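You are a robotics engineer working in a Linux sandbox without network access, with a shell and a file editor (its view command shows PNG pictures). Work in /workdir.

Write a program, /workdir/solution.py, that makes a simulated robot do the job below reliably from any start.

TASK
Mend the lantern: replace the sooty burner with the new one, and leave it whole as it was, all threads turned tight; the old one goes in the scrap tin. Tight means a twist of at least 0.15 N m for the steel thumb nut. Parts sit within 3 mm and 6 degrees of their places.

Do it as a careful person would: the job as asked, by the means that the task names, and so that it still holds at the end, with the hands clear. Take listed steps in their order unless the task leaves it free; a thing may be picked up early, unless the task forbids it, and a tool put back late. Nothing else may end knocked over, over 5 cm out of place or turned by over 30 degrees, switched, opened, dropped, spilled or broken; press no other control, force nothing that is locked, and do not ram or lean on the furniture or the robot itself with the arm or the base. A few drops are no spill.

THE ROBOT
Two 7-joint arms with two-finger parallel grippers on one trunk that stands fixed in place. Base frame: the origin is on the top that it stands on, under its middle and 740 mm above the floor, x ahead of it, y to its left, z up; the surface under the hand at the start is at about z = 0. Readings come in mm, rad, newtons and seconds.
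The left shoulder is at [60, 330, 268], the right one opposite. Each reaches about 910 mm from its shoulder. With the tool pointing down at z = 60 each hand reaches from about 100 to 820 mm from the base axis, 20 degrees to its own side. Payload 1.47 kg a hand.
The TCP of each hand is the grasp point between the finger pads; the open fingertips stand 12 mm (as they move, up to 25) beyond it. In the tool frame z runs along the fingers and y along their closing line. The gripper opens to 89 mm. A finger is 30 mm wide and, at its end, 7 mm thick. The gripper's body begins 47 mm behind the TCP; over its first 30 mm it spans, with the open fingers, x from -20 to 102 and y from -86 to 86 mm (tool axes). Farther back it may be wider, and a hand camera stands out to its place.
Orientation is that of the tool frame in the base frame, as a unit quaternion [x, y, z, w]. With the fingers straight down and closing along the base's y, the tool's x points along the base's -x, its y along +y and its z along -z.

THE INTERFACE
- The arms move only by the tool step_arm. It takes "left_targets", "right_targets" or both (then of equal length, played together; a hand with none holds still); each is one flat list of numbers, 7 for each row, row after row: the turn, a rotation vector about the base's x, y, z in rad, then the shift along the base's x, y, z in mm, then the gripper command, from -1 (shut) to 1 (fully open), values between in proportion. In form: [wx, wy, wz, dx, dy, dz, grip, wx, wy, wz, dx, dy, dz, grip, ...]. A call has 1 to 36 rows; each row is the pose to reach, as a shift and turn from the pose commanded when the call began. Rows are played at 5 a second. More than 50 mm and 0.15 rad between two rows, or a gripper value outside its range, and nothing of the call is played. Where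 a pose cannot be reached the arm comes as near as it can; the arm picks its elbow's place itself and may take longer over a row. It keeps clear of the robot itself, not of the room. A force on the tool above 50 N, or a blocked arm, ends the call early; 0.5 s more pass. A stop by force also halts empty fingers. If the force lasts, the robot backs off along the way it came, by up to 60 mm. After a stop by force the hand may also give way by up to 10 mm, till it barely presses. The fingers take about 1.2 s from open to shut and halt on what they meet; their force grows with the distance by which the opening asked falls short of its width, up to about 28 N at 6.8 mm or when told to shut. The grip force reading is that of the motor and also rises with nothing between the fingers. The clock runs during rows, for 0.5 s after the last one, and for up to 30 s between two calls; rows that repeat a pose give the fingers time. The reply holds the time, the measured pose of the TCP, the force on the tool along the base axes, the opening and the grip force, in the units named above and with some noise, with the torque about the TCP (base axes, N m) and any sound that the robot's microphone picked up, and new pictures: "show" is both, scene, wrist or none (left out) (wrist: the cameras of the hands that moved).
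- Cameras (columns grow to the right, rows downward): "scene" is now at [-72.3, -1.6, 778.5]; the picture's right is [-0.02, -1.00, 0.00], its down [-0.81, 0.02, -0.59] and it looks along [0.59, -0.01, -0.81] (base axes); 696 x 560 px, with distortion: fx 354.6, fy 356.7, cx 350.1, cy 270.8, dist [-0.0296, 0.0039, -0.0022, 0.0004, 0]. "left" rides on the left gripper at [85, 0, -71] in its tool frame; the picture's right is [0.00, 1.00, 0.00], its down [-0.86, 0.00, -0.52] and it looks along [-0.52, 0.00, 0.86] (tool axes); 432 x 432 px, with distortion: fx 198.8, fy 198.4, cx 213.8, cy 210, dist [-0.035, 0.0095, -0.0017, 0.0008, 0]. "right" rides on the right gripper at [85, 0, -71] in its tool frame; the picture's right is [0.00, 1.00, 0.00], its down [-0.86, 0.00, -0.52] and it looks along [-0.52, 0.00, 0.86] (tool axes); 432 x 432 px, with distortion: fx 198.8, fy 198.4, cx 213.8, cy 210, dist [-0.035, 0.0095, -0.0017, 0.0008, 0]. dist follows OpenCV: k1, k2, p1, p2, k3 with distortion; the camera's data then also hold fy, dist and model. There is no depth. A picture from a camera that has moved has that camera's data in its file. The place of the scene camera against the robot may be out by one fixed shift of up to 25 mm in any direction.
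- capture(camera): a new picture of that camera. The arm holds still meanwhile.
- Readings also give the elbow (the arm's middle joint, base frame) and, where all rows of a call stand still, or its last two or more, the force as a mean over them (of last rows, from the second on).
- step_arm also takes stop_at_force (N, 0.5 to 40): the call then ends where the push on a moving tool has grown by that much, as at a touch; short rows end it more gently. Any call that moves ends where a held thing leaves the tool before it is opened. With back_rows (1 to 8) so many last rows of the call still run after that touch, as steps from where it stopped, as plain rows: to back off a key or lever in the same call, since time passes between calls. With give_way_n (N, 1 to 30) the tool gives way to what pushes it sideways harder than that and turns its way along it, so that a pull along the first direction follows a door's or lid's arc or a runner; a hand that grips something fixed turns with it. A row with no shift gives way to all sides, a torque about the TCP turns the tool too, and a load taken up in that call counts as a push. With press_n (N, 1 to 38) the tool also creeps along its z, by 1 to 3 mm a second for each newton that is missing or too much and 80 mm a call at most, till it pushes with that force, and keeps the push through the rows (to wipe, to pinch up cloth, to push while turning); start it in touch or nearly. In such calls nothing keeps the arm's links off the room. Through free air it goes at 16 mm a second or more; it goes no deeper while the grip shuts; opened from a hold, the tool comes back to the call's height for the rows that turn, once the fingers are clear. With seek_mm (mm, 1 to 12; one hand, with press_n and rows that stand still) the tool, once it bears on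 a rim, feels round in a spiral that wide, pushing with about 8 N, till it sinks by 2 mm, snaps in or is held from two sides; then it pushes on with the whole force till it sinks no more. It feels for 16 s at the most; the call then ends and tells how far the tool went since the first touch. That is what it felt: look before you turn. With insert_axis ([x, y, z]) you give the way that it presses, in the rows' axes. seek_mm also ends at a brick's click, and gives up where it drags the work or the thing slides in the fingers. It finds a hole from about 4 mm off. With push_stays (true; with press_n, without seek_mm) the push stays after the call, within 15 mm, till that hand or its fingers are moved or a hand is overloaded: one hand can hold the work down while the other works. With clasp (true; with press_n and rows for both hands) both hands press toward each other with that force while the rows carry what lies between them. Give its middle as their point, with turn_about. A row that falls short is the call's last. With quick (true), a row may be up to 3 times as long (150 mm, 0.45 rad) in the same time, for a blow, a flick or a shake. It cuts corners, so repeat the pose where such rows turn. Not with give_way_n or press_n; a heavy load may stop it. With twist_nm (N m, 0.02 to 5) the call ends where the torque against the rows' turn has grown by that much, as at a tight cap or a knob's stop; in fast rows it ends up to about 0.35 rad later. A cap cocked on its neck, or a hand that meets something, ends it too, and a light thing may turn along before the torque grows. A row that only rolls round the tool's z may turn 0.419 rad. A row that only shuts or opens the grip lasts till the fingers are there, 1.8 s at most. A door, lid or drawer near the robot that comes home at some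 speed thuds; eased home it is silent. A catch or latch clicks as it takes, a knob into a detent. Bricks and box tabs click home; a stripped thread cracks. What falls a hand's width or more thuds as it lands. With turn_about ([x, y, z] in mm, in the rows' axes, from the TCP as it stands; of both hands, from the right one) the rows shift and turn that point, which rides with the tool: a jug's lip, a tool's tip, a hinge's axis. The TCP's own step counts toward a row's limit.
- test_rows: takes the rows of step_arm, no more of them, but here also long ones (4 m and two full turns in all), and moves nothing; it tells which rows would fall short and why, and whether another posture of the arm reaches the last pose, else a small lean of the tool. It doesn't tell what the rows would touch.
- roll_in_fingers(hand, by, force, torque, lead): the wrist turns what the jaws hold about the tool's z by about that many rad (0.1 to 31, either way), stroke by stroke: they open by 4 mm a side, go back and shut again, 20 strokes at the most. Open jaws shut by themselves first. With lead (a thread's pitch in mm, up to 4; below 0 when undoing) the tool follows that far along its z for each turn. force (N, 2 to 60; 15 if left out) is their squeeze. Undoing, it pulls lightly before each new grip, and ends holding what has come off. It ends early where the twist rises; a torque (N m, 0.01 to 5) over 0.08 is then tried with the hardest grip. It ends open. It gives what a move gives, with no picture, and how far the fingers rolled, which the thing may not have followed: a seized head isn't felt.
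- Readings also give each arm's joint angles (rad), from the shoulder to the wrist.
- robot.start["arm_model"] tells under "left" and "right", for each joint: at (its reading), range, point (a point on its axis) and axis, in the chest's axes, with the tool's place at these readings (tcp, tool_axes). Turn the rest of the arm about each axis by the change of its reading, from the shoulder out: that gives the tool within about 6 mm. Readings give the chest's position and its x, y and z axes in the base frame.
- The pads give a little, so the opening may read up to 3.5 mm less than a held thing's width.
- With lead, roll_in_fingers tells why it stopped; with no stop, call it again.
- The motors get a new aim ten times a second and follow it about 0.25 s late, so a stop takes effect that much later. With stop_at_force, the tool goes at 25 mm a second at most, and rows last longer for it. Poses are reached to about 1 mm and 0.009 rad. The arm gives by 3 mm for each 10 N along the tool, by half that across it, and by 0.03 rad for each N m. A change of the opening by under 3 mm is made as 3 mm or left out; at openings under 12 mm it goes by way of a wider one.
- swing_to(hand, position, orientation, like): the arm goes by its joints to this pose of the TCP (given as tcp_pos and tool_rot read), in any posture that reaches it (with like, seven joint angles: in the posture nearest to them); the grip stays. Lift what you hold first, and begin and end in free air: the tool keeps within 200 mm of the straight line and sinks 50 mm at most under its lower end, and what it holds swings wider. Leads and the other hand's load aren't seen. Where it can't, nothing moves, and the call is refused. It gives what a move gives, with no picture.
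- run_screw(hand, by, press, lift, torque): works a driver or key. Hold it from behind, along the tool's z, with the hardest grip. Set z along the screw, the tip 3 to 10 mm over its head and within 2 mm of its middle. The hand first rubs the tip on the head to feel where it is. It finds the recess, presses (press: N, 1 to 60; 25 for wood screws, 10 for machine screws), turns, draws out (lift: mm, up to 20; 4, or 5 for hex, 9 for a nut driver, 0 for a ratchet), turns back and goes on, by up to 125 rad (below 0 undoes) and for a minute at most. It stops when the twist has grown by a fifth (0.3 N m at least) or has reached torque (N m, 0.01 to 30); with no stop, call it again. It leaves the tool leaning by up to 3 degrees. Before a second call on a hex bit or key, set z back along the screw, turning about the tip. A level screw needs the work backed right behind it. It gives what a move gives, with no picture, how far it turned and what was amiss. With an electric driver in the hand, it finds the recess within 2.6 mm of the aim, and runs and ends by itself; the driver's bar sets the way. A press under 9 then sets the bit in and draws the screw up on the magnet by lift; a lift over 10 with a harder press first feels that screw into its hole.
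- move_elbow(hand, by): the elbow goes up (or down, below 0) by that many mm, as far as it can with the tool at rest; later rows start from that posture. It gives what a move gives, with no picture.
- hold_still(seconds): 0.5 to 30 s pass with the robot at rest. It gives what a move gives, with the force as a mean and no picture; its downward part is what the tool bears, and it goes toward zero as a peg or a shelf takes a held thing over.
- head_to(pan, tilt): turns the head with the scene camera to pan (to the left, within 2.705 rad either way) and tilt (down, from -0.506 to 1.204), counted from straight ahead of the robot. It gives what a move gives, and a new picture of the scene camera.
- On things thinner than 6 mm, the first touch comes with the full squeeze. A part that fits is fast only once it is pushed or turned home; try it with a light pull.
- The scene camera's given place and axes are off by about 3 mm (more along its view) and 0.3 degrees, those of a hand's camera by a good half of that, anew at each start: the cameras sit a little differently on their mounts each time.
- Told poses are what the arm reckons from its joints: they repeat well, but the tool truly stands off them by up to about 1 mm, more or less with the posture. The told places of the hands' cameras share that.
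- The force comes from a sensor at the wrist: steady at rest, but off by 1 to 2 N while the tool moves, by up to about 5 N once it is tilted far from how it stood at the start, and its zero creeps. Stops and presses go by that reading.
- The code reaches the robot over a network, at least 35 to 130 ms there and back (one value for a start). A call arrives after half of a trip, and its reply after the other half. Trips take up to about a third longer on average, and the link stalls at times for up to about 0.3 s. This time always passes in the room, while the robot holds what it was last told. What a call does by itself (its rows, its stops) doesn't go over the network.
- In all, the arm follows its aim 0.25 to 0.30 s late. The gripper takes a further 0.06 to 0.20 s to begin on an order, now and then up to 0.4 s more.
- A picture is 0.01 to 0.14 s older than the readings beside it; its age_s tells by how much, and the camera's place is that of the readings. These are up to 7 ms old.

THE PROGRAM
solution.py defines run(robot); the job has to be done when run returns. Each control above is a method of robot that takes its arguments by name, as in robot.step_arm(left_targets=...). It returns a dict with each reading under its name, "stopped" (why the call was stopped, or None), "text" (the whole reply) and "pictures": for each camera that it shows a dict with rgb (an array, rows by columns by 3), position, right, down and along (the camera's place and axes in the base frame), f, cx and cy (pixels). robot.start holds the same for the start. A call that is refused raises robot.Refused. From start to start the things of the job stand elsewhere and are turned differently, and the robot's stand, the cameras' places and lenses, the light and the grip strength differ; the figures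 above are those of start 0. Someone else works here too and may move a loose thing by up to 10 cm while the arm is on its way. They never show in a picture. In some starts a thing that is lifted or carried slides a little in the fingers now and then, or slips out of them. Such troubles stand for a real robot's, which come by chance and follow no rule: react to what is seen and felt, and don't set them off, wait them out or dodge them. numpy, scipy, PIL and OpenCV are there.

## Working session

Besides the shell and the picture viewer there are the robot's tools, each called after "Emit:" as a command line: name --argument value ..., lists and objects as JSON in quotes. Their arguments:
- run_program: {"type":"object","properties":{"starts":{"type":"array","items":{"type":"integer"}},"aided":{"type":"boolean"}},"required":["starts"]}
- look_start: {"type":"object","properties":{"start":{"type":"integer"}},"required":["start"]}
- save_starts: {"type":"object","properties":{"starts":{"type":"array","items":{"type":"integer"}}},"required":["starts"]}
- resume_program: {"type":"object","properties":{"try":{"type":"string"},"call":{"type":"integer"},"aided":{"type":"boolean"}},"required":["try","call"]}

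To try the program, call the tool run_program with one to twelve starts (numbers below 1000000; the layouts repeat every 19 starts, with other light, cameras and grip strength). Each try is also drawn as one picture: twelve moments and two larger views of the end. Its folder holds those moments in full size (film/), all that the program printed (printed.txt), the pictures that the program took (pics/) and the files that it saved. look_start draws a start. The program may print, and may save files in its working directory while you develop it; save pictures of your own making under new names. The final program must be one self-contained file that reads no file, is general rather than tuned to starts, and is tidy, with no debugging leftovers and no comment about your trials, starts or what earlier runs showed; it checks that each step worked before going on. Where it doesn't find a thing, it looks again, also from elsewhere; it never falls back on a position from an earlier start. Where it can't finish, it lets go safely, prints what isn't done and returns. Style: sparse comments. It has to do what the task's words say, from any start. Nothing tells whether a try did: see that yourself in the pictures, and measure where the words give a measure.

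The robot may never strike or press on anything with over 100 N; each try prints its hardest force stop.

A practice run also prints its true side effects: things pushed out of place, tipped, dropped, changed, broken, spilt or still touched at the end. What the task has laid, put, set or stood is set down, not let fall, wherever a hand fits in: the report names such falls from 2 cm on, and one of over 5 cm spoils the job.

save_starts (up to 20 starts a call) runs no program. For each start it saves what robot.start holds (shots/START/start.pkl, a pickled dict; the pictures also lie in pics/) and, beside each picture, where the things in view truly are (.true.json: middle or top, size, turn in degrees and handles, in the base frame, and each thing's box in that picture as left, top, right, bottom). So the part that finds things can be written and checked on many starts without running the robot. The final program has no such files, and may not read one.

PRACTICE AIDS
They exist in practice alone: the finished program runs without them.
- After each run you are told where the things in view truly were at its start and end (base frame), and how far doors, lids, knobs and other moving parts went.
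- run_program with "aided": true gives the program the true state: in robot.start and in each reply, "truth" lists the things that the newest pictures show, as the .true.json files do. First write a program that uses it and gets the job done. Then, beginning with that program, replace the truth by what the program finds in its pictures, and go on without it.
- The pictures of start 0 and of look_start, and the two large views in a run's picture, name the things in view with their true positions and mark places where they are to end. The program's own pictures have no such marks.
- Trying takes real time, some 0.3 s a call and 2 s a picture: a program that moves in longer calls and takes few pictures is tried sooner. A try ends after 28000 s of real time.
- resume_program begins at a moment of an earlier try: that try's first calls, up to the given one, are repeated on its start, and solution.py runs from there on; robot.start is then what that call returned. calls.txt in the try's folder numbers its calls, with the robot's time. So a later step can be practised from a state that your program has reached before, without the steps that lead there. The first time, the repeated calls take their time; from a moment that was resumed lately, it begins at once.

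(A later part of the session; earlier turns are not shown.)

Emit:
run_program --starts '[228,191,230,231,194,195,235,236,200,239,243,244]' --aided true

```text
start 228: the program ran to its end; ended at 1524 s after 713 calls; force stops 0; side effects: none; picture: runs/034_start228/film.png
truly, at the start (base frame, mm): lantern base middle [647.0, 75.0, 84.0], turned -151.0 degrees; new burner middle [400.0, -20.0, 21.0], turned 110.0 degrees; lantern globe middle [647.0, 75.0, 100.0], turned -151.0 degrees; lantern hood middle [647.0, 75.0, 178.0], turned -151.0 degrees; steel thumb nut middle [693.0, 100.0, 163.0], turned -151.0 degrees; steel thumb nut middle [602.0, 50.0, 163.0], turned -151.0 degrees; sooty burner middle [644.0, 80.0, 57.0], turned -151.0 degrees; lan scrap top [268.0, 45.0, 4.0], turned -172.0 degrees; scrap tin middle [268.0, 45.0, 14.0], turned -172.0 degrees
truly, at the end (base frame, mm): lantern base middle [647.0, 74.0, 84.0], turned -149.0 degrees; new burner middle [644.0, 79.0, 57.0], turned -148.0 degrees; lantern globe middle [469.0, 293.0, 36.0], turned 33.0 degrees; lantern hood middle [521.0, -85.0, 34.0], turned -149.0 degrees; steel thumb nut middle [485.0, 126.0, 8.0], turned -128.0 degrees; steel thumb nut middle [589.0, 230.0, 8.0], turned -138.0 degrees; sooty burner middle [270.0, 46.0, 25.0], turned 142.0 degrees; lan scrap top [268.0, 45.0, 4.0], turned -172.0 degrees; lantern leaflet middle [764.0, -274.0, 133.0], turned -161.0 degrees; scrap tin middle [268.0, 45.0, 14.0], turned -172.0 degrees
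[112] While trying to take off the first thumb nut: the first thumb nut slipped out of the fingers
[232] While trying to take off the hood: the hood slipped out of the fingers
[280] While trying to take off the globe: the globe slipped out of the fingers
[318] While trying to put the sooty burner in the scrap tin: the sooty burner slipped out of the fingers
[517] While trying to put the sooty burner in the scrap tin: the sooty burner is not to be found
[713] CRASH _TimeUp()

start 191: the program ran to its end; ended at 785 s after 431 calls; force stops 0; side effects: none; picture: runs/034_start191/film.png
truly, at the start (base frame, mm): lantern base middle [330.0, 72.0, 84.0], turned -134.0 degrees; new burner middle [128.0, 25.0, 21.0], turned -80.0 degrees; lantern globe middle [330.0, 72.0, 100.0], turned -134.0 degrees; lantern hood middle [330.0, 72.0, 178.0], turned -134.0 degrees; steel thumb nut middle [366.0, 110.0, 163.0], turned -134.0 degrees; steel thumb nut middle [294.0, 35.0, 163.0], turned -134.0 degrees; sooty burner middle [325.0, 77.0, 57.0], turned -134.0 degrees; lan scrap top [66.0, -136.0, 4.0], turned -148.0 degrees; lantern leaflet middle [608.0, 4.0, 133.0], turned -138.0 degrees
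truly, at the end (base frame, mm): lantern base middle [380.0, 332.0, 84.0], turned -133.0 degrees; new burner middle [375.0, 336.0, 57.0], turned -132.0 degrees; lantern globe middle [380.0, 331.0, 100.0], turned -133.0 degrees; lantern hood middle [380.0, 332.0, 178.0], turned -133.0 degrees; steel thumb nut middle [529.0, 347.0, 8.0], turned -120.0 degrees; steel thumb nut middle [485.0, 196.0, 8.0], turned -20.0 degrees; sooty burner middle [69.0, -136.0, 25.0], turned 77.0 degrees; lan scrap top [66.0, -136.0, 4.0], turned -148.0 degrees; lantern leaflet middle [608.0, 4.0, 133.0], turned -138.0 degrees
[217] While trying to take off the second thumb nut: the second thumb nut slipped out of the fingers
[249] While trying to take off the hood: the hood slipped out of the fingers
[385] While trying to fit the hood: the hood slipped out of the fingers
[431] The lantern is mended.

start 230: the program ran to its end; ended at 1147 s after 611 calls; force stops 0; side effects: none; picture: runs/034_start230/film.png
truly, at the start (base frame, mm): lantern base middle [684.0, 32.0, 84.0], turned -131.0 degrees; new burner middle [445.0, -33.0, 21.0], turned -134.0 degrees; lantern globe middle [684.0, 32.0, 100.0], turned -131.0 degrees; lantern hood middle [684.0, 32.0, 178.0], turned -131.0 degrees; steel thumb nut middle [718.0, 72.0, 163.0], turned -131.0 degrees; steel thumb nut middle [650.0, -7.0, 163.0], turned -131.0 degrees; sooty burner middle [679.0, 36.0, 57.0], turned -131.0 degrees; lan scrap top [297.0, 103.0, 4.0], turned 149.0 degrees; scrap tin middle [297.0, 103.0, 14.0], turned 149.0 degrees
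truly, at the end (base frame, mm): lantern base middle [623.0, 126.0, 84.0], turned -132.0 degrees; new burner middle [619.0, 130.0, 57.0], turned -133.0 degrees; lantern globe middle [623.0, 126.0, 100.0], turned -132.0 degrees; lantern hood middle [623.0, 126.0, 178.0], turned -133.0 degrees; steel thumb nut middle [485.0, 90.0, 8.0], turned -15.0 degrees; steel thumb nut middle [485.0, 230.0, 8.0], turned -108.0 degrees; sooty burner middle [316.0, 94.0, 25.0], turned -114.0 degrees; lan scrap top [297.0, 103.0, 4.0], turned 149.0 degrees
[210] While trying to take off the second thumb nut: the second thumb nut slipped out of the fingers
[386] While trying to take off the hood: the hood slipped out of the fingers
[451] While trying to put the sooty burner in the scrap tin: the sooty burner slipped out of the fingers
[492] While trying to fit the new burner: the new burner slipped out of the fingers
[611] The lantern is mended.

start 231: the program ran to its end; ended at 1050 s after 563 calls; force stops 0; side effects: none; picture: runs/034_start231/film.png
truly, at the start (base frame, mm): lantern base middle [38.0, 187.0, 84.0], turned -101.0 degrees; new burner middle [212.0, 52.0, 21.0], turned 144.0 degrees; lantern globe middle [38.0, 187.0, 100.0], turned -101.0 degrees; lantern hood middle [38.0, 187.0, 178.0], turned -101.0 degrees; steel thumb nut middle [48.0, 238.0, 163.0], turned -101.0 degrees; steel thumb nut middle [28.0, 136.0, 163.0], turned -101.0 degrees; sooty burner middle [32.0, 189.0, 57.0], turned -101.0 degrees; lan scrap top [83.0, -143.0, 4.0], turned -105.0 degrees; lantern leaflet middle [350.0, 487.0, 133.0], turned -88.0 degrees
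truly, at the end (base frame, mm): lantern base middle [317.0, -148.0, 84.0], turned -96.0 degrees; new burner middle [311.0, -148.0, 57.0], turned -95.0 degrees; lantern globe middle [318.0, -149.0, 100.0], turned -96.0 degrees; lantern hood middle [317.0, -148.0, 178.0], turned -95.0 degrees; steel thumb nut middle [346.0, 19.0, 8.0], turned -75.0 degrees; steel thumb nut middle [450.0, -51.0, 8.0], turned -77.0 degrees; sooty burner middle [82.0, -141.0, 25.0], turned -149.0 degrees; lan scrap top [83.0, -143.0, 4.0], turned -105.0 degrees; lantern leaflet middle [350.0, 487.0, 133.0], turned -88.0 degrees
[133] While trying to take off the first thumb nut: the first thumb nut slipped out of the fingers
[388] While trying to take off the hood: the hood slipped out of the fingers
[457] While trying to put the sooty burner in the scrap tin: the sooty burner slipped out of the fingers
[563] The lantern is mended.

start 194: the program ran to its end; ended at 853 s after 505 calls; force stops 0; side effects: none; picture: runs/034_start194/film.png
truly, at the start (base frame, mm): lantern base middle [170.0, 116.0, 84.0], turned -90.0 degrees; new burner middle [132.0, -17.0, 21.0], turned -7.0 degrees; lantern globe middle [170.0, 116.0, 100.0], turned -90.0 degrees; lantern hood middle [170.0, 116.0, 178.0], turned -90.0 degrees; steel thumb nut middle [171.0, 168.0, 163.0], turned -90.0 degrees; steel thumb nut middle [170.0, 64.0, 163.0], turned -90.0 degrees; sooty burner middle [164.0, 116.0, 57.0], turned -90.0 degrees; lan scrap top [315.0, -247.0, 4.0], turned -98.0 degrees; lantern leaflet middle [514.0, 283.0, 133.0], turned -97.0 degrees; scrap tin middle [315.0, -247.0, 14.0], turned -98.0 degrees
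truly, at the end (base frame, mm): lantern base middle [170.0, 116.0, 84.0], turned -88.0 degrees; new burner middle [184.0, 22.0, 22.0], turned -108.0 degrees; lantern globe middle [170.0, 116.0, 100.0], turned -177.0 degrees; lantern hood middle [170.0, 117.0, 178.0], turned -87.0 degrees; steel thumb nut middle [311.0, -16.0, 8.0], turned -68.0 degrees; steel thumb nut middle [212.0, 44.0, 11.0], turned -51.0 degrees; sooty burner middle [164.0, 115.0, 57.0], turned -89.0 degrees; lan scrap top [314.0, -249.0, 4.0], turned -98.0 degrees; lantern leaflet middle [514.0, 283.0, 133.0], turned -97.0 degrees; scrap tin middle [314.0, -249.0, 14.0], turned -98.0 degrees
[111] While trying to take off the first thumb nut: the first thumb nut slipped out of the fingers
[254] While trying to take off the globe: the globe slipped out of the fingers
[299] While trying to put the sooty burner in the scrap tin: the sooty burner slipped out of the fingers
[331] While trying to fit the new burner: the new burner slipped out of the fingers
[344] While trying to fit the new burner: neither hand can get at the new burner
[434] While trying to fit the globe: the globe slipped out of the fingers
[505] The lantern is mended.

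start 195: the program ran to its end; ended at 1607 s after 665 calls; force stops 0; side effects: none; picture: runs/034_start195/film.png
truly, at the start (base frame, mm): lantern base middle [191.0, 173.0, 84.0], turned -104.0 degrees; new burner middle [373.0, -96.0, 21.0], turned 145.0 degrees; lantern globe middle [191.0, 173.0, 100.0], turned -104.0 degrees; lantern hood middle [191.0, 173.0, 178.0], turned -104.0 degrees; steel thumb nut middle [204.0, 224.0, 163.0], turned -104.0 degrees; steel thumb nut middle [179.0, 123.0, 163.0], turned -104.0 degrees; sooty burner middle [185.0, 175.0, 57.0], turned -104.0 degrees; lan scrap top [218.0, -68.0, 4.0], turned -69.0 degrees; lantern leaflet middle [525.0, 372.0, 133.0], turned -99.0 degrees; scrap tin middle [218.0, -68.0, 14.0], turned -69.0 degrees
truly, at the end (base frame, mm): lantern base middle [481.0, -297.0, 84.0], turned -102.0 degrees; new burner middle [373.0, -96.0, 21.0], turned 145.0 degrees; lantern globe middle [345.0, -225.0, 50.0], turned -102.0 degrees; lantern hood middle [516.0, -18.0, 34.0], turned -98.0 degrees; sooty burner middle [219.0, -67.0, 25.0], turned 110.0 degrees; lan scrap top [218.0, -68.0, 4.0], turned -69.0 degrees; lantern leaflet middle [525.0, 372.0, 133.0], turned -99.0 degrees
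[130] While trying to take off the first thumb nut: the first thumb nut slipped out of the fingers
[255] While trying to take off the hood: the hood slipped out of the fingers
[315] While trying to put the sooty burner in the scrap tin: the sooty burner slipped out of the fingers
[401] While trying to put the sooty burner in the scrap tin: there is no free way for the right arm
[488] While trying to put the sooty burner in the scrap tin: the sooty burner is not where it was
[571] While trying to put the sooty burner in the scrap tin: the sooty burner is not to be found
[665] While trying to put the sooty burner in the scrap tin: the sooty burner is not to be found
[665] CRASH _TimeUp()

start 235: the program ran to its end; ended at 923 s after 487 calls; force stops 0; side effects: none; picture: runs/034_start235/film.png
truly, at the start (base frame, mm): lantern base middle [620.0, -7.0, 84.0], turned -158.0 degrees; new burner middle [569.0, 137.0, 21.0], turned 82.0 degrees; lantern globe middle [620.0, -7.0, 100.0], turned -158.0 degrees; lantern hood middle [620.0, -7.0, 178.0], turned -158.0 degrees; steel thumb nut middle [668.0, 13.0, 163.0], turned -158.0 degrees; steel thumb nut middle [572.0, -26.0, 163.0], turned -158.0 degrees; sooty burner middle [617.0, -1.0, 57.0], turned -158.0 degrees; lan scrap top [401.0, 13.0, 4.0], turned 12.0 degrees; scrap tin middle [401.0, 13.0, 14.0], turned 12.0 degrees
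truly, at the end (base frame, mm): lantern base middle [381.0, -153.0, 84.0], turned -156.0 degrees; new burner middle [378.0, -146.0, 57.0], turned -159.0 degrees; lantern globe middle [381.0, -152.0, 100.0], turned -152.0 degrees; lantern hood middle [380.0, -153.0, 178.0], turned -157.0 degrees; steel thumb nut middle [205.0, -156.0, 8.0], turned -135.0 degrees; steel thumb nut middle [241.0, -50.0, 8.0], turned -136.0 degrees; sooty burner middle [400.0, 15.0, 25.0], turned -168.0 degrees; lan scrap top [401.0, 13.0, 4.0], turned 12.0 degrees
[301] While trying to fit the new burner: the new burner slipped out of the fingers
[387] While trying to fit the hood: the hood slipped out of the fingers
[433] While trying to fit the hood: the hood slipped out of the fingers
[487] The lantern is mended.

start 236: the program ran to its end; ended at 855 s after 419 calls; force stops 0; side effects: none; picture: runs/034_start236/film.png
truly, at the start (base frame, mm): lantern base middle [234.0, 402.0, 84.0], turned -111.0 degrees; new burner middle [222.0, 235.0, 21.0], turned -176.0 degrees; lantern globe middle [234.0, 402.0, 100.0], turned -111.0 degrees; lantern hood middle [234.0, 402.0, 178.0], turned -111.0 degrees; steel thumb nut middle [253.0, 450.0, 163.0], turned -111.0 degrees; steel thumb nut middle [215.0, 354.0, 163.0], turned -111.0 degrees; sooty burner middle [228.0, 404.0, 57.0], turned -111.0 degrees; lan scrap top [34.0, 141.0, 4.0], turned -146.0 degrees
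truly, at the end (base frame, mm): lantern base middle [92.0, 653.0, 84.0], turned -118.0 degrees; new burner middle [222.0, 235.0, 21.0], turned -176.0 degrees; lantern globe middle [275.0, 510.0, 50.0], turned -122.0 degrees; steel thumb nut middle [275.0, 651.0, 8.0], turned 11.0 degrees; steel thumb nut middle [-41.0, 756.0, 8.0], turned -89.0 degrees; sooty burner middle [86.0, 656.0, 57.0], turned -118.0 degrees; lan scrap top [34.0, 141.0, 4.0], turned -146.0 degrees; lantern leaflet middle [511.0, 419.0, 133.0], turned -87.0 degrees
[215] While trying to take off the second thumb nut: the second thumb nut slipped out of the fingers
[418] While trying to put the sooty burner in the scrap tin: neither hand can bring the sooty burner to its place
[418] While trying to put the sooty burner in the scrap tin: neither hand can bring the sooty burner to its place
[418] While trying to put the sooty burner in the scrap tin: neither hand can bring the sooty burner to its place
[418] While trying to put the sooty burner in the scrap tin: neither hand can bring the sooty burner to its place
[418] While trying to put the sooty burner in the scrap tin: neither hand can bring the sooty burner to its place
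[418] While trying to put the sooty burner in the scrap tin: neither hand can bring the sooty burner to its place
[418] While trying to put the sooty burner in the scrap tin: neither hand can bring the sooty burner to its place
[418] While trying to put the sooty burner in the scrap tin: neither hand can bring the sooty burner to its place
[418] While trying to put the sooty burner in the scrap tin: neither hand can bring the sooty burner to its place
[418] While trying to put the sooty burner in the scrap tin: neither hand can bring the sooty burner to its place
[418] While trying to put the sooty burner in the scrap tin: neither hand can bring the sooty burner to its place
[418] While trying to put the sooty burner in the scrap tin: neither hand can bring the sooty burner to its place
[419] Not done: put the sooty burner in the scrap tin; fit the new burner; fit the globe; fit the hood; move the hands clear

start 200: the program ran to its end; ended at 674 s after 380 calls; force stops 0; side effects: none; picture: runs/034_start200/film.png
truly, at the start (base frame, mm): lantern base middle [356.0, 72.0, 84.0], turned -168.0 degrees; new burner middle [215.0, 160.0, 21.0], turned 82.0 degrees; lantern globe middle [356.0, 72.0, 100.0], turned -168.0 degrees; lantern hood middle [356.0, 72.0, 178.0], turned -168.0 degrees; steel thumb nut middle [407.0, 82.0, 163.0], turned -168.0 degrees; steel thumb nut middle [305.0, 62.0, 163.0], turned -168.0 degrees; sooty burner middle [355.0, 78.0, 57.0], turned -168.0 degrees; lan scrap top [169.0, -47.0, 4.0], turned -113.0 degrees; scrap tin middle [169.0, -47.0, 14.0], turned -113.0 degrees
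truly, at the end (base frame, mm): lantern base middle [355.0, 70.0, 84.0], turned -164.0 degrees; new burner middle [352.0, 77.0, 57.0], turned -162.0 degrees; lantern globe middle [354.0, 72.0, 100.0], turned -167.0 degrees; lantern hood middle [355.0, 71.0, 178.0], turned -164.0 degrees; steel thumb nut middle [311.0, 231.0, 8.0], turned -149.0 degrees; steel thumb nut middle [414.0, -86.0, 8.0], turned -150.0 degrees; sooty burner middle [170.0, -45.0, 25.0], turned 160.0 degrees; lan scrap top [169.0, -47.0, 4.0], turned -113.0 degrees
[114] While trying to take off the first thumb nut: the first thumb nut slipped out of the fingers
[277] While trying to put the sooty burner in the scrap tin: the sooty burner slipped out of the fingers
[380] The lantern is mended.

start 239: the program ran to its end; ended at 1834 s after 761 calls; force stops 0; side effects: none; picture: runs/034_start239/film.png
truly, at the start (base frame, mm): lantern base middle [194.0, -78.0, 84.0], turned 58.0 degrees; new burner middle [-88.0, -97.0, 21.0], turned -164.0 degrees; lantern globe middle [194.0, -78.0, 100.0], turned 58.0 degrees; lantern hood middle [194.0, -78.0, 178.0], turned 58.0 degrees; steel thumb nut middle [167.0, -122.0, 163.0], turned 58.0 degrees; steel thumb nut middle [222.0, -34.0, 163.0], turned 58.0 degrees; sooty burner middle [200.0, -81.0, 57.0], turned 58.0 degrees; lan scrap top [89.0, 82.0, 4.0], turned 124.0 degrees
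truly, at the end (base frame, mm): lantern base middle [308.0, 92.0, 84.0], turned 60.0 degrees; new burner middle [112.0, 69.0, 29.0], turned 176.0 degrees; lantern hood middle [345.0, -120.0, 34.0], turned 59.0 degrees; steel thumb nut middle [485.0, 91.0, 8.0], turned 81.0 degrees; steel thumb nut middle [204.0, -49.0, 8.0], turned 171.0 degrees; sooty burner middle [78.0, 114.0, 25.0], turned 157.0 degrees; lan scrap top [89.0, 83.0, 4.0], turned 124.0 degrees; lantern leaflet middle [-429.0, -106.0, 133.0], turned 57.0 degrees; scrap tin middle [89.0, 83.0, 14.0], turned 124.0 degrees
[243] While trying to take off the hood: the hood slipped out of the fingers
[286] While trying to take off the globe: the globe slipped out of the fingers
[345] While trying to put the sooty burner in the scrap tin: the sooty burner slipped out of the fingers
[391] While trying to fit the new burner: the new burner slipped out of the fingers
[418] While trying to fit the new burner: the new burner is not where it was
[577] While trying to fit the new burner: the new burner is not to be found
[761] While trying to fit the new burner: the new burner is not to be found
[761] CRASH _TimeUp()

start 243: the program ran to its end; ended at 1126 s after 625 calls; force stops 0; side effects: none; picture: runs/034_start243/film.png
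truly, at the start (base frame, mm): lantern base middle [345.0, -16.0, 84.0], turned 65.0 degrees; new burner middle [100.0, -71.0, 21.0], turned -100.0 degrees; lantern globe middle [345.0, -16.0, 100.0], turned 65.0 degrees; lantern hood middle [345.0, -16.0, 178.0], turned 65.0 degrees; steel thumb nut middle [323.0, -63.0, 163.0], turned 65.0 degrees; steel thumb nut middle [367.0, 32.0, 163.0], turned 65.0 degrees; sooty burner middle [350.0, -18.0, 57.0], turned 65.0 degrees; lan scrap top [160.0, 56.0, 4.0], turned 125.0 degrees; lantern leaflet middle [336.0, -479.0, 133.0], turned 115.0 degrees; scrap tin middle [160.0, 56.0, 14.0], turned 125.0 degrees
truly, at the end (base frame, mm): lantern base middle [346.0, -13.0, 84.0], turned 70.0 degrees; new burner middle [351.0, -15.0, 57.0], turned 68.0 degrees; lantern globe middle [345.0, -13.0, 100.0], turned -126.0 degrees; lantern hood middle [345.0, -13.0, 178.0], turned 70.0 degrees; steel thumb nut middle [276.0, -155.0, 8.0], turned 178.0 degrees; steel thumb nut middle [485.0, -121.0, 8.0], turned 90.0 degrees; sooty burner middle [161.0, 57.0, 25.0], turned 125.0 degrees; lan scrap top [160.0, 56.0, 4.0], turned 125.0 degrees; lantern leaflet middle [336.0, -479.0, 133.0], turned 115.0 degrees; scrap tin middle [160.0, 56.0, 14.0], turned 125.0 degrees
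[114] While trying to take off the first thumb nut: the first thumb nut slipped out of the fingers
[424] While trying to put the sooty burner in the scrap tin: the sooty burner slipped out of the fingers
[479] While trying to fit the new burner: the new burner slipped out of the fingers
[552] While trying to fit the globe: the globe slipped out of the fingers
[625] The lantern is mended.

start 244: the program ran to its end; ended at 780 s after 436 calls; force stops 0; side effects: none; picture: runs/034_start244/film.png
truly, at the start (base frame, mm): lantern base middle [595.0, 88.0, 84.0], turned 173.0 degrees; new burner middle [389.0, 54.0, 21.0], turned -162.0 degrees; lantern globe middle [595.0, 88.0, 100.0], turned 173.0 degrees; lantern hood middle [595.0, 88.0, 178.0], turned 173.0 degrees; steel thumb nut middle [647.0, 82.0, 163.0], turned 173.0 degrees; steel thumb nut middle [543.0, 93.0, 163.0], turned 173.0 degrees; sooty burner middle [596.0, 94.0, 57.0], turned 173.0 degrees; lan scrap top [359.0, -103.0, 4.0], turned -172.0 degrees; scrap tin middle [359.0, -103.0, 14.0], turned -172.0 degrees
truly, at the end (base frame, mm): lantern base middle [593.0, 88.0, 84.0], turned 175.0 degrees; new burner middle [594.0, 94.0, 57.0], turned 173.0 degrees; lantern globe middle [593.0, 88.0, 100.0], turned 175.0 degrees; lantern hood middle [594.0, 88.0, 178.0], turned 175.0 degrees; steel thumb nut middle [659.0, 230.0, 8.0], turned -169.0 degrees; steel thumb nut middle [522.0, 231.0, 8.0], turned 106.0 degrees; sooty burner middle [360.0, -104.0, 25.0], turned 97.0 degrees; lan scrap top [359.0, -103.0, 4.0], turned -172.0 degrees; scrap tin middle [359.0, -103.0, 14.0], turned -172.0 degrees
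[202] While trying to take off the second thumb nut: the second thumb nut slipped out of the fingers
[239] While trying to take off the hood: the hood slipped out of the fingers
[296] While trying to put the sooty burner in the scrap tin: the sooty burner slipped out of the fingers
[388] While trying to fit the hood: the hood slipped out of the fingers
[436] The lantern is mended.
```

```bash
cd /workdir && cat src/80_job.py src/70_handling.py
```

```text
# ---------------------------------------------------------------- the job

class Job:
    TRIES = 12

    def __init__(self, robot):
        self.robot, self.table = robot, Table()
        self.handler = Handler(robot, self.table)
        self.arms, self.eyes, self.planner = self.handler.arms, self.handler.eyes, self.handler.planner
        self.start_balls = np.vstack([arm.balls for arm in self.arms.values()])
        self.start_views = [self.eyes.start_view(arm) for arm in self.arms.values()]
        self.head_views, self.screens = [], []

    def steps(self):
        table = self.table
        return [("find the lantern, the new burner and the scrap tin", self.survey),
                ("bring the lantern within easy reach", self.bring_near),
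                *[(f"take off the {part.name}", partial(self.take_off, part))
                  for part in (*table.nuts, table.hood, table.globe)],
                ("put the sooty burner in the scrap tin", self.scrap),
                *[(f"fit the {part.name}", partial(self.fit, part))
                  for part in (table.new, table.globe, table.hood, *table.nuts)],
                ("stand the lantern where it stood", self.put_back),
                ("move the hands clear", self.handler.clear_the_view)]

    def map_table(self):
        """Place the things that are still unknown by their colours, and map the room around them."""
        table, views = self.table, self.head_views + self.start_views
        table.room = None
        for thing in (table.lantern, table.new, table.tin):
            if thing.place is None or thing.lost:
                for point in self.eyes.patches(thing, views, (150, 0), 800)[:1]:
                    self.eyes.settle(thing, standing(*point))
                    thing.lost = True
        # A thing that has been moved since a picture was taken must not leave clutter behind.
        self.screens = [thing.wrapped(25) for thing in table.things] + [
            (solids, T) for solids, T in self.screens if any(gap(T, thing.place) < 130 for thing in table.things)]
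        table.room = Room([view.behind(self.screens) for view in views], self.start_balls)

    def survey(self):
        table = self.table
        if not self.head_views:
            self.head_views += self.eyes.head_views()
            self.map_table()
        self.handler.clear_the_view()
        self.head_views += self.eyes.head_views((-1.0, 0.0, 1.0))
        self.map_table()
        for thing in (table.lantern, table.new, table.tin):
            if thing.place is None:
                self.eyes.settle(thing, standing(300, 0))
                thing.lost = True
            if thing.lost:
                self.handler.locate(thing)
        self.eyes.calibrate_head(self.head_views)
        self.map_table()

    def bring_near(self):
        goal = self.planner.workplace()
        if goal is not None:
            self.handler.haul(goal)
        cost, self.planner.worker = self.planner.awkwardness(self.table.lantern.place)
        if cost == np.inf:
            raise Trouble("neither hand can work on the lantern where it stands")

    def is_home(self):
        place, home = self.table.lantern.place, self.table.home
        return gap(place, home) < 25 and norm(turn_between(place, home)) < 15 * DEG

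    def put_back(self):
        if not self.is_home():
            self.handler.haul(self.table.home)
        if not self.is_home():
            raise Trouble("the lantern did not arrive")

    def spots(self, part, sides=HANDS):
        return [standing(*point, 0, yaw_of(part.place) + turn)
                for point in self.planner.spots(part, self.table.lantern.place[:3, 3], sides)[:30]
                for turn in (0, np.pi / 2)]

    def detour(self, part, goals, into_seat):
        """A move after which the part is easier to bring to one of the goals, or None where no grip gets at it."""
        if part.toppled or not self.planner.picks(part):
            return not part.seated and self.planner.rescue(part)
        plan = self.planner.stopover(part, self.spots(part), goals, into_seat)
        if not plan:
            raise Trouble(f"neither hand can bring the {part.name} to its place")
        return plan

    def move(self, part, goals, holder=None):
        """Bring the part to one of the goals, by way of the table where one grip won't do."""
        into_seat = holder is self.table.lantern
        for _ in range(10):
            direct = not part.toppled and self.planner.transfer(part, part.place, part.seated, goals(), into_seat)
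            plan = direct or self.detour(part, goals(), into_seat)
            if not plan:
                self.handler.sweep(part)
                continue
            pick, put, goal = plan
            if (part.seated or direct and into_seat) and not self.arms[pick.side].calibrated:
                self.handler.calibrate(self.arms[pick.side])
                continue
            self.handler.take(part, pick, put.joints)
            self.handler.put(put, goal, holder if direct else None)
            if direct:
                return
        raise Trouble(f"neither hand can move the {part.name}")

    def take_off(self, part):
        if part.seated:
            self.move(part, lambda: self.spots(part, [self.planner.worker]))

    def scrap(self):
        old, tin = self.table.old, self.table.tin
        if old.seated or (abs(apply(inverse(tin.place) @ old.place, old.bulk[0, :3])[:2]) > (38, 28)).any():
            self.move(old, lambda: [tin.place @ standing(0, 0, TIN_FLOOR, turn) @ standing(0, 5)
                                    for turn in np.arange(0, 360, 45) * DEG], tin)

    def fit(self, part):
        lantern = self.table.lantern
        turns = np.arange(0, 360, 45) * DEG if part.shape is NUT else (0,)
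        if part.seated and not part.fast and part.shape is NUT:
            self.handler.fasten(part)
        elif part.seated and not part.fast:
            self.take_off(part)
            part.lost = True
            self.handler.locate(part)
        if not part.fast:
            self.move(part, lambda: [spun(lantern.place @ part.seat, turn) for turn in turns], lantern)

    def set_down(self):
        self.handler.back_off()
        for arm in self.arms.values():
            plan = arm.load and self.planner.unloading(arm, self.spots(arm.load, [arm.side]))
            if plan:
                self.handler.put(*plan, None)
        self.let_go()

    def let_go(self):
        for arm in self.arms.values():
            if arm.load:
                self.handler.let_go(arm)

    def recover(self):
        """Get the hand clear, find what is lost and set down what is held."""
        self.handler.back_off()
        for step in (self.find_lost, self.set_down, self.find_lost):
            step()

    def find_lost(self):
        for thing in self.table.things:
            if thing.lost:
                self.handler.locate(thing)

    def succeeds(self, name, *steps):
        try:
            for step in steps:
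                step()
        except (Trouble, self.robot.Refused) as trouble:
            print(f"While trying to {name}: {trouble}")
            return False
        return True

    def attempt(self, name, step):
        for failures in range(self.TRIES):
            self.planner.whim = min(25 * max(failures - 1, 0), 100)
            if self.succeeds(name, *[self.recover] * bool(failures), step):
                return True
        return False

    def work(self):
        steps = self.steps()
        while steps and self.attempt(*steps[0]):
            del steps[0]
        if steps:
            for step in (self.set_down, self.let_go, self.handler.clear_the_view):
                self.succeeds("let go safely", step)
            print("Not done:", "; ".join(name for name, _ in steps))
        else:
            print("The lantern is mended.")


def run(robot):
    Job(robot).work()


# ---------------------------------------------------------------- handling

LEAD = 0.25                 # a nut's travel in one stroke
NUT_OPENING = 28.5
TIGHT, TIGHT_ENOUGH = 0.21, 0.175
MISSES = np.array(list(product(np.arange(-4, 4.1, 0.25), repeat=2)))


class Handler:
    def __init__(self, robot, table):
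        self.arms = {side: Arm(robot, side) for side in HANDS}
        self.table = table
        self.eyes, self.planner = Eyes(robot, self.arms, table), Planner(self.arms, table)
        self.close_in = None        # while a hand is among the things: its arm, its opening and the poses of its way

    # -- getting about

    def travel(self, arm, goal):
        route = self.planner.route(arm.side, goal)
        for via in route or ():
            self.planner.trail.append((arm, arm.joints))
            count = int(np.ceil((abs(via - arm.joints) / (0.9, 1, 1, 1.2, 2, 2, 9)).max()))
            stages = np.linspace(arm.joints, via, count + 1)
            for before, joints in zip(stages, stages[1:]):
                failure = arm.swing(joints)
                if failure and failure != "refused":
                    self.planner.bumps[arm.side] = np.vstack([self.planner.bumps[arm.side], arm.joints])
                    arm.swing(before)
                if failure:
                    return False
        return route is not None

    def park(self, arm, busy, elsewhere=False):
        rests = self.planner.rests(arm.side, busy)
        return any(abs(joints - arm.joints).max() < 0.1 or self.travel(arm, joints)
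                   for joints in rests[abs(rests - arm.joints)[:, 0] >= 0.5 * elsewhere][:3])

    def untangle(self, arm, busy):
        """Park the arm. For as long as the other one bars its way, both go back the way that they came."""
        trail = self.planner.trail[-10:]
        while not self.park(arm, busy) and trail:
            mover, joints = trail.pop()
            if self.planner.clearance(mover.side, joints, mover.ends, [mover.load], swing=True, alone=False)[0] > 0:
                self.travel(mover, joints)

    def clear_the_view(self):
        points = [(500, 0, 0), *[thing.place[:3, 3] for thing in self.table.things]]
        sight_lines = balls(*[(point, (-70, 0, 780), 40) for point in points]) - (0, 0, 0, 130)
        for arm in self.arms.values():
            self.park(arm, sight_lines)

    def go(self, way, end=0, later=()):
        """Bring the hand to one end of its way, with the other arm clear of it."""
        arm, other = self.arms[way.side], self.arms[OTHER[way.side]]
        at_work = body(way.side, way.joints).reshape(-1, 4)
        ahead = body(way.side, [*np.linspace(arm.joints, way.joints[end], 6), *way.joints, *later]).reshape(-1, 4)
        for attempt in range(4):
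            if attempt == 2:
                self.untangle(other, at_work)
            elif attempt:
                self.park(other, np.vstack([at_work, self.planner.swept(way.side, way.joints[end])]), attempt > 2)
            elif apart(other.balls[sum(BALL_LINK < 2):], ahead).min() < 60:
                self.park(other, ahead)
            if apart(other.balls, at_work).min() > 5 and self.travel(arm, way.joints[end]):
                arm.glide(way.poses[end])
                return arm
        self.planner.dead_ends.append((way.side, way.poses[end]))
        raise Trouble(f"there is no free way for the {way.side} arm")

    def back_off(self):
        """Leave the things by the way that the hand came, with its load if it has one."""
        if self.close_in:
            (arm, opening, poses), self.close_in = self.close_in, None
            if not arm.load:
                arm.set_opening(opening)
            first, *others = poses[2:] if arm.load else poses[:1]
            rise = max((first - arm.aim)[2, 3], 0)
            clear = raised(arm.aim, rise) if arm.load else backed(arm.aim, -rise / arm.aim[2, 2])
            if gap(clear, arm.aim) > 25:
                arm.glide(between(arm.aim, clear, 20 / gap(clear, arm.aim)), 4 if arm.load else 7)
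            for goal in (clear, *[T for T in others if T[2, 3] > clear[2, 3] - 2]):
                arm.glide(goal, 15, rest=1)

    # -- looking

    def look(self, arm, thing):
        view = self.eyes.hand_view(arm)
        if arm.load:
            self.eyes.check_grip(arm, view)
        if thing and thing.seated:
            self.eyes.confirm(self.table.lantern, [view])
        if thing:
            self.eyes.confirm(thing, [view])
        return view

    def views_of(self, point, height, sides=HANDS):
        """Yield (arm, view) of a point from one side after another."""
        yaws = []
        for way in self.planner.viewpoints(point, height):
            yaw = yaw_of(way.poses[0])
            if way.side in sides and all(abs(wrap(yaw - used)) > 1.4 for used in yaws):
                yaws.append(yaw)
                try:
                    arm = self.go(way)
                except Trouble:
                    continue
                if not arm.load:
                    arm.set_opening(WIDE)
                yield arm, self.eyes.hand_view(arm)

    def views_around(self, point, height, count=3, sides=HANDS):
        return [view for _, view in islice(self.views_of(point, height, sides), count)]

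    def likely_points(self, thing):
        last = thing.place[:2, 3]
        yield last
        self.clear_the_view()
        yield from self.eyes.patches(thing, self.eyes.head_views(), (150, 0), 1000)
        yield from (point for point in last + 280 * circle(6) if on_grid(self.table.room.margin, point) > 0)

    def is_back_in_seat(self, part):
        lantern = self.table.lantern
        *aside, above = (part.place - lantern.place @ part.seat)[:3, 3]
        if norm(aside) > 60 or above < -5:
            return False
        views = self.views_around((lantern.place @ part.seat)[:2, 3], 262)
        self.eyes.confirm(lantern, views)
        return self.eyes.find_seated(part, views)

    def lies_at(self, part, point, far_views, in_tin=False):
        views = self.views_around(point, part.bulk[:, 2:].sum(1).max() + 45, 4)
        views += far_views if len(views) < 2 else []
        return len(views) > 1 and self.eyes.find_fallen(part, views, point, in_tin)

    def locate(self, thing):
        if thing.toppled and self.is_back_in_seat(thing):
            return
        tried, tin = [], [(self.table.tin.place[:2, 3], True)] if thing.toppled else []
        for point in self.likely_points(thing):
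            views = []
            for _, view in islice(self.views_of(point, 290), 3):
                views.append(view)
                if self.eyes.find(thing, views, point):
                    return
            patches = self.eyes.patches(thing, views, point, 450)[:2] if views and thing.rests else []
            for spot, in_tin in sorted([*product(patches, [False]), *tin], key=lambda pair: norm(pair[0] - point) > 90):
                if all(norm(spot - other) > 30 for other in tried):
                    tried.append(spot)
                    if self.lies_at(thing, spot, views, in_tin):
                        return
        thing.missed.clear()
        raise Trouble(f"the {thing.name} is not to be found")

    def calibrate(self, arm):
        views = self.views_around(self.table.lantern.place[:2, 3], 262, 3, [arm.side])
        if views:
            self.eyes.confirm(self.table.lantern, views)
            self.eyes.calibrate_hand(views)
        arm.calibrated = True

    # -- taking and putting

    def reach(self, thing, way, later=()):
        """Bring the open fingers round the thing, as it is seen on arriving. Returns the arm and its way's poses."""
        expected = thing.place
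        arm = self.go(way, 0, later)
        arm.set_opening(way.hold.opening)
        if not thing.toppled:
            self.look(arm, thing)
        if self.table.home is None:
            self.table.home = self.table.lantern.place
        poses = thing.place @ inverse(expected) @ way.poses
        self.close_in = arm, way.hold.opening, poses
        arm.glide(poses[0])
        if not arm.glide(backed(poses[0], -gap(poses[0], poses[1])), 5, stop_at_force=4):
            thing.miss()
            raise Trouble(f"the fingers met something on their way to the {thing.name}")
        return arm, poses

    @staticmethod
    def pinch(arm, thing, hold):
        arm.set_opening(SHUT)
        if abs(arm.width - hold.width) > hold.doubt:
            thing.miss()
            raise Trouble(f"the fingers did not close on the {thing.name}")

    def take(self, thing, way, later):
        arm, _ = self.reach(thing, way, later)
        if thing.seated and thing.shape is NUT:
            # A nut that has merely fallen onto its thread locks when it is turned back.
            if not thing.fast:
                self.screw_on(arm, thing)
            self.unscrew(arm, thing)
        self.lift(arm, thing, way.hold)

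    def lift(self, arm, thing, hold):
        self.pinch(arm, thing, hold)
        arm.load, arm.hold, arm.grip = thing, hold, inverse(thing.place) @ arm.tool
        thing.seated, thing.fast, thing.missed = False, False, []
        arm.ease(raised(arm.aim, max(thing.depth + 4, 8)), 2)
        self.back_off()

    def put(self, way, goal, holder):
        """Set the load down on the table, or into the holder: the lantern or the tin."""
        expected = holder.place if holder else np.eye(4)
        arm = self.go(way, -1)
        thing = arm.load
        self.look(arm, holder)
        shift = holder.place @ inverse(expected) if holder else np.eye(4)
        goal, poses = shift @ goal, shift @ way.poses
        self.close_in = arm, way.hold.opening, poses
        for above in poses[:1:-1]:
            if above[2, 3] - poses[1][2, 3] > LIFT + 5:
                arm.glide(above @ inverse(poses[1]) @ goal @ arm.grip, 15)
        if holder is self.table.lantern:
            goal = raised(goal, THREAD * (thing.shape is NUT))
            self.insert(arm, inverse(holder.place) @ goal)
        else:
            self.lower(arm, goal)
        thing.place = standing(*thing.place[:2, 3], goal[2, 3], yaw_of(thing.place))
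        arm.load, thing.seated = None, holder is self.table.lantern
        if thing.seated and thing.shape is NUT:
            self.screw_on(arm, thing)
        thing.fast, thing.lost = thing.seated, thing.toppled
        self.back_off()
        if thing.lost:
            self.locate(thing)
        else:
            self.look(arm, thing)

    def lower(self, arm, goal):
        thing, tool = arm.load, goal @ arm.grip
        early = not arm.glide(raised(tool, 8), 5, stop_at_force=4) and gap(thing.place, goal) > 14
        if early and not thing.toppled:
            self.planner.taken.append(goal[:2, 3])
            raise Trouble(f"the {thing.name} met something")
        if early or arm.glide(raised(tool, -8), 1.5, stop_at_force=2):
            self.let_go(arm)
            raise Trouble(f"the {thing.name} has shifted in the fingers")

    def sweep(self, thing):
        way = not thing.seated and self.planner.sweep(thing)
        if not way:
            thing.miss()
            raise Trouble(f"neither hand can get at the {thing.name}")
        arm, poses = self.reach(thing, way)
        thing.drop()
        thing.place = poses[3] @ inverse(poses[1]) @ thing.place
        arm.ease(poses[3])
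        self.back_off()
        self.locate(thing)

    def let_go(self, arm):
        """Lower the load onto whatever is under it."""
        thing, above = arm.load, arm.aim
        arm.glide(raised(above, -above[2, 3]), 5, stop_at_force=2)
        arm.load = None
        thing.drop()
        arm.set_opening(arm.hold.opening)
        arm.glide(raised(above, 20), 7)

    def insert(self, arm, seat):
        """Lower the load into its seat. Where it meets the rim, lift it and try the next likeliest point."""
        thing, lantern = arm.load, self.table.lantern
        chance = (1 + (norm(MISSES) / 1.4) ** 2) ** -2
        fits = 1 / (1 + (cdist(MISSES, MISSES) / thing.play) ** 4)
        rim, force = thing.depth, 2 if thing.shape is NUT else 3
        arm.ease(raised(lantern.place @ seat @ arm.grip, thing.depth + 5))
        for _ in range(20):
            self.look(arm, lantern)
            goal = lantern.place @ seat
            tool = pose((*MISSES[np.argmax(fits @ chance)], 0)) @ goal @ arm.grip
            arm.glide(raised(tool, thing.depth + 3.5), 2)
            # A first push may end at a mere graze on the rim.
            for _ in range(2):
                if arm.glide(raised(tool, -5), thing.play, stop_at_force=force):
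                    raise Trouble(f"the {thing.name} missed its seat")
                *miss, height = (thing.place - goal)[:3, 3]
                if height < np.clip(rim - thing.depth + 1.2, 2.6, thing.depth - 2):
                    return
            rim = max(rim, height)
            chance *= 1 - 0.88 / (1 + (norm(MISSES - miss) / thing.play) ** 6)
            arm.glide(raised(arm.aim, max(thing.depth - height, 0) + 3.5), 2, rest=1)
        raise Trouble(f"the {thing.name} does not go into its seat")

    def haul(self, goal):
        """Carry the whole lantern by its cap, just clear of the table."""
        lantern, way = self.table.lantern, self.planner.haul(goal)
        if not way:
            raise Trouble("there is no free way for the lantern")
        arm, poses = self.reach(lantern, way)
        self.pinch(arm, lantern, way.hold)
        grip = inverse(lantern.place) @ arm.tool
        try:
            arm.glide(poses[2], 3)
            for tool in poses[3:-2]:
                arm.glide(tool, 12, 0.06)
        finally:
            self.table.set_lantern(standing(*(arm.tool @ inverse(grip))[:2, 3], 0, yaw_of(arm.tool @ inverse(grip))))
            lantern.lost = True
            if arm.width > way.hold.width - 5:
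                arm.glide(raised(lantern.place @ grip, 12), 5)
                arm.glide(raised(lantern.place @ grip, -3), 1.5, stop_at_force=6)
        self.back_off()
        self.look(arm, lantern)

    # -- the thumb nuts

    def stroke_ends(self, arm):
        """The tool's poses at the ends of the quarter turn that the hood leaves room for, the clockwise one last."""
        middle = spun(arm.aim, -wrap(2 * (yaw_of(arm.aim) - yaw_of(self.table.lantern.place))) / 2)
        return [downward(*middle[:2, 3], 0, yaw_of(middle) + half) for half in (STROKE / 2, -STROKE / 2)]

    def regrip(self, arm, nut, tool):
        rows = [(T, NUT_OPENING) for T in (arm.aim, *arm.line(tool, turn=0.4))]
        arm.play([*rows, (tool, SHUT)])
        self.pinch(arm, nut, nut.hold)

    def unscrew(self, arm, nut):
        """Turn the nut until a light pull lifts it off its stud."""
        end, start = self.stroke_ends(arm)
        for stroke in range(40):
            height = nut.place[2, 3] + 30
            self.regrip(arm, nut, raised(start, height))
            if not arm.glide(raised(end, height + 0.75), turn=0.4 if stroke else 0.06, twist_nm=0.1) and not stroke:
                self.wrench(arm, nut, raised(start, height), 1)
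            nut.fast, rise = False, min(nut.place[2, 3] - nut.seat[2, 3] + LEAD, THREAD)
            nut.place = raised(nut.place, nut.seat[2, 3] + rise - nut.place[2, 3])
            if stroke == 19:
                # Seen as it will be seen when it goes back on, the nut shows where to aim for the stud.
                self.look(arm, nut)
                nut.seat[:2, 3] = (inverse(self.table.lantern.place) @ nut.place)[:2, 3]
            if rise == THREAD and arm.glide(raised(arm.aim, 7), 1, stop_at_force=2):
                nut.place = standing(*(arm.tool[:3, 3] - 30.3 * UP), yaw_of(nut.place))
                return
            self.pinch(arm, nut, nut.hold)
        raise Trouble(f"the {nut.name} does not come off")

    def screw_on(self, arm, nut):
        start, end = self.stroke_ends(arm)
        for stroke in range(40):
            height = nut.place[2, 3] + 30
            rise = nut.place[2, 3] - nut.seat[2, 3]
            self.regrip(arm, nut, raised(start, height))
            free = arm.glide(raised(end, height - 0.75), turn=0.4 if rise > 0.6 else 0.06, twist_nm=0.08)
            nut.place = raised(nut.place, -min(LEAD, rise))
            if not free and self.wrench(arm, nut, raised(start, height), -1) > TIGHT_ENOUGH:
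                nut.fast = rise < 2
                break
        if not nut.fast:
            self.unscrew(arm, nut)
            self.lift(arm, nut, nut.hold)
            raise Trouble(f"the {nut.name} did not come tight on the hood")
        nut.place = raised(nut.place, nut.seat[2, 3] - nut.place[2, 3])

    def fasten(self, nut):
        """Screw on a nut that is on its stud already."""
        ways = self.planner.picks(nut)
        if not ways:
            raise Trouble(f"neither hand can get at the {nut.name}")
        arm, _ = self.reach(nut, min(ways, key=lambda way: way.cost + self.planner.effort(way)))
        self.screw_on(arm, nut)
        self.back_off()

    def wrench(self, arm, nut, start, sense):
        """Turn the nut hard by its flats, pressing the lantern down so that it stays.

        Returns the twist that was reached at least twice.
        """
        widths = {}
        for angle in (30 * DEG, 15 * DEG, 0):
            self.regrip(arm, nut, spun(start, sense * angle))
            widths[angle] = arm.width
        arm.set_opening(NUT_OPENING)
        unloaded, twists, press = arm.rest(), [0.0], 0.0
        self.regrip(arm, nut, raised(spun(start, sense * min(widths, key=widths.get)), 0.5))
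        arm.glide(raised(arm.aim, -1))
        for step in range(8):
            sink = min(0.6 * (int(press < 4) - int(press > 7)), arm.aim[2, 3] - start[2, 3] + 3.2)
            arm.glide(raised(spun(arm.aim, sense * 3 * DEG), -sink))
            press, twist = arm.strain - unloaded
            twists.append(-sense * twist)
            wanted = TIGHT_ENOUGH if twists[-1] < twists[-2] else TIGHT
            if sorted(twists)[-2] > wanted if sense < 0 else step > 2 and max(twists[-2:]) < 0.06:
                break
        return sorted(twists)[-2]
```

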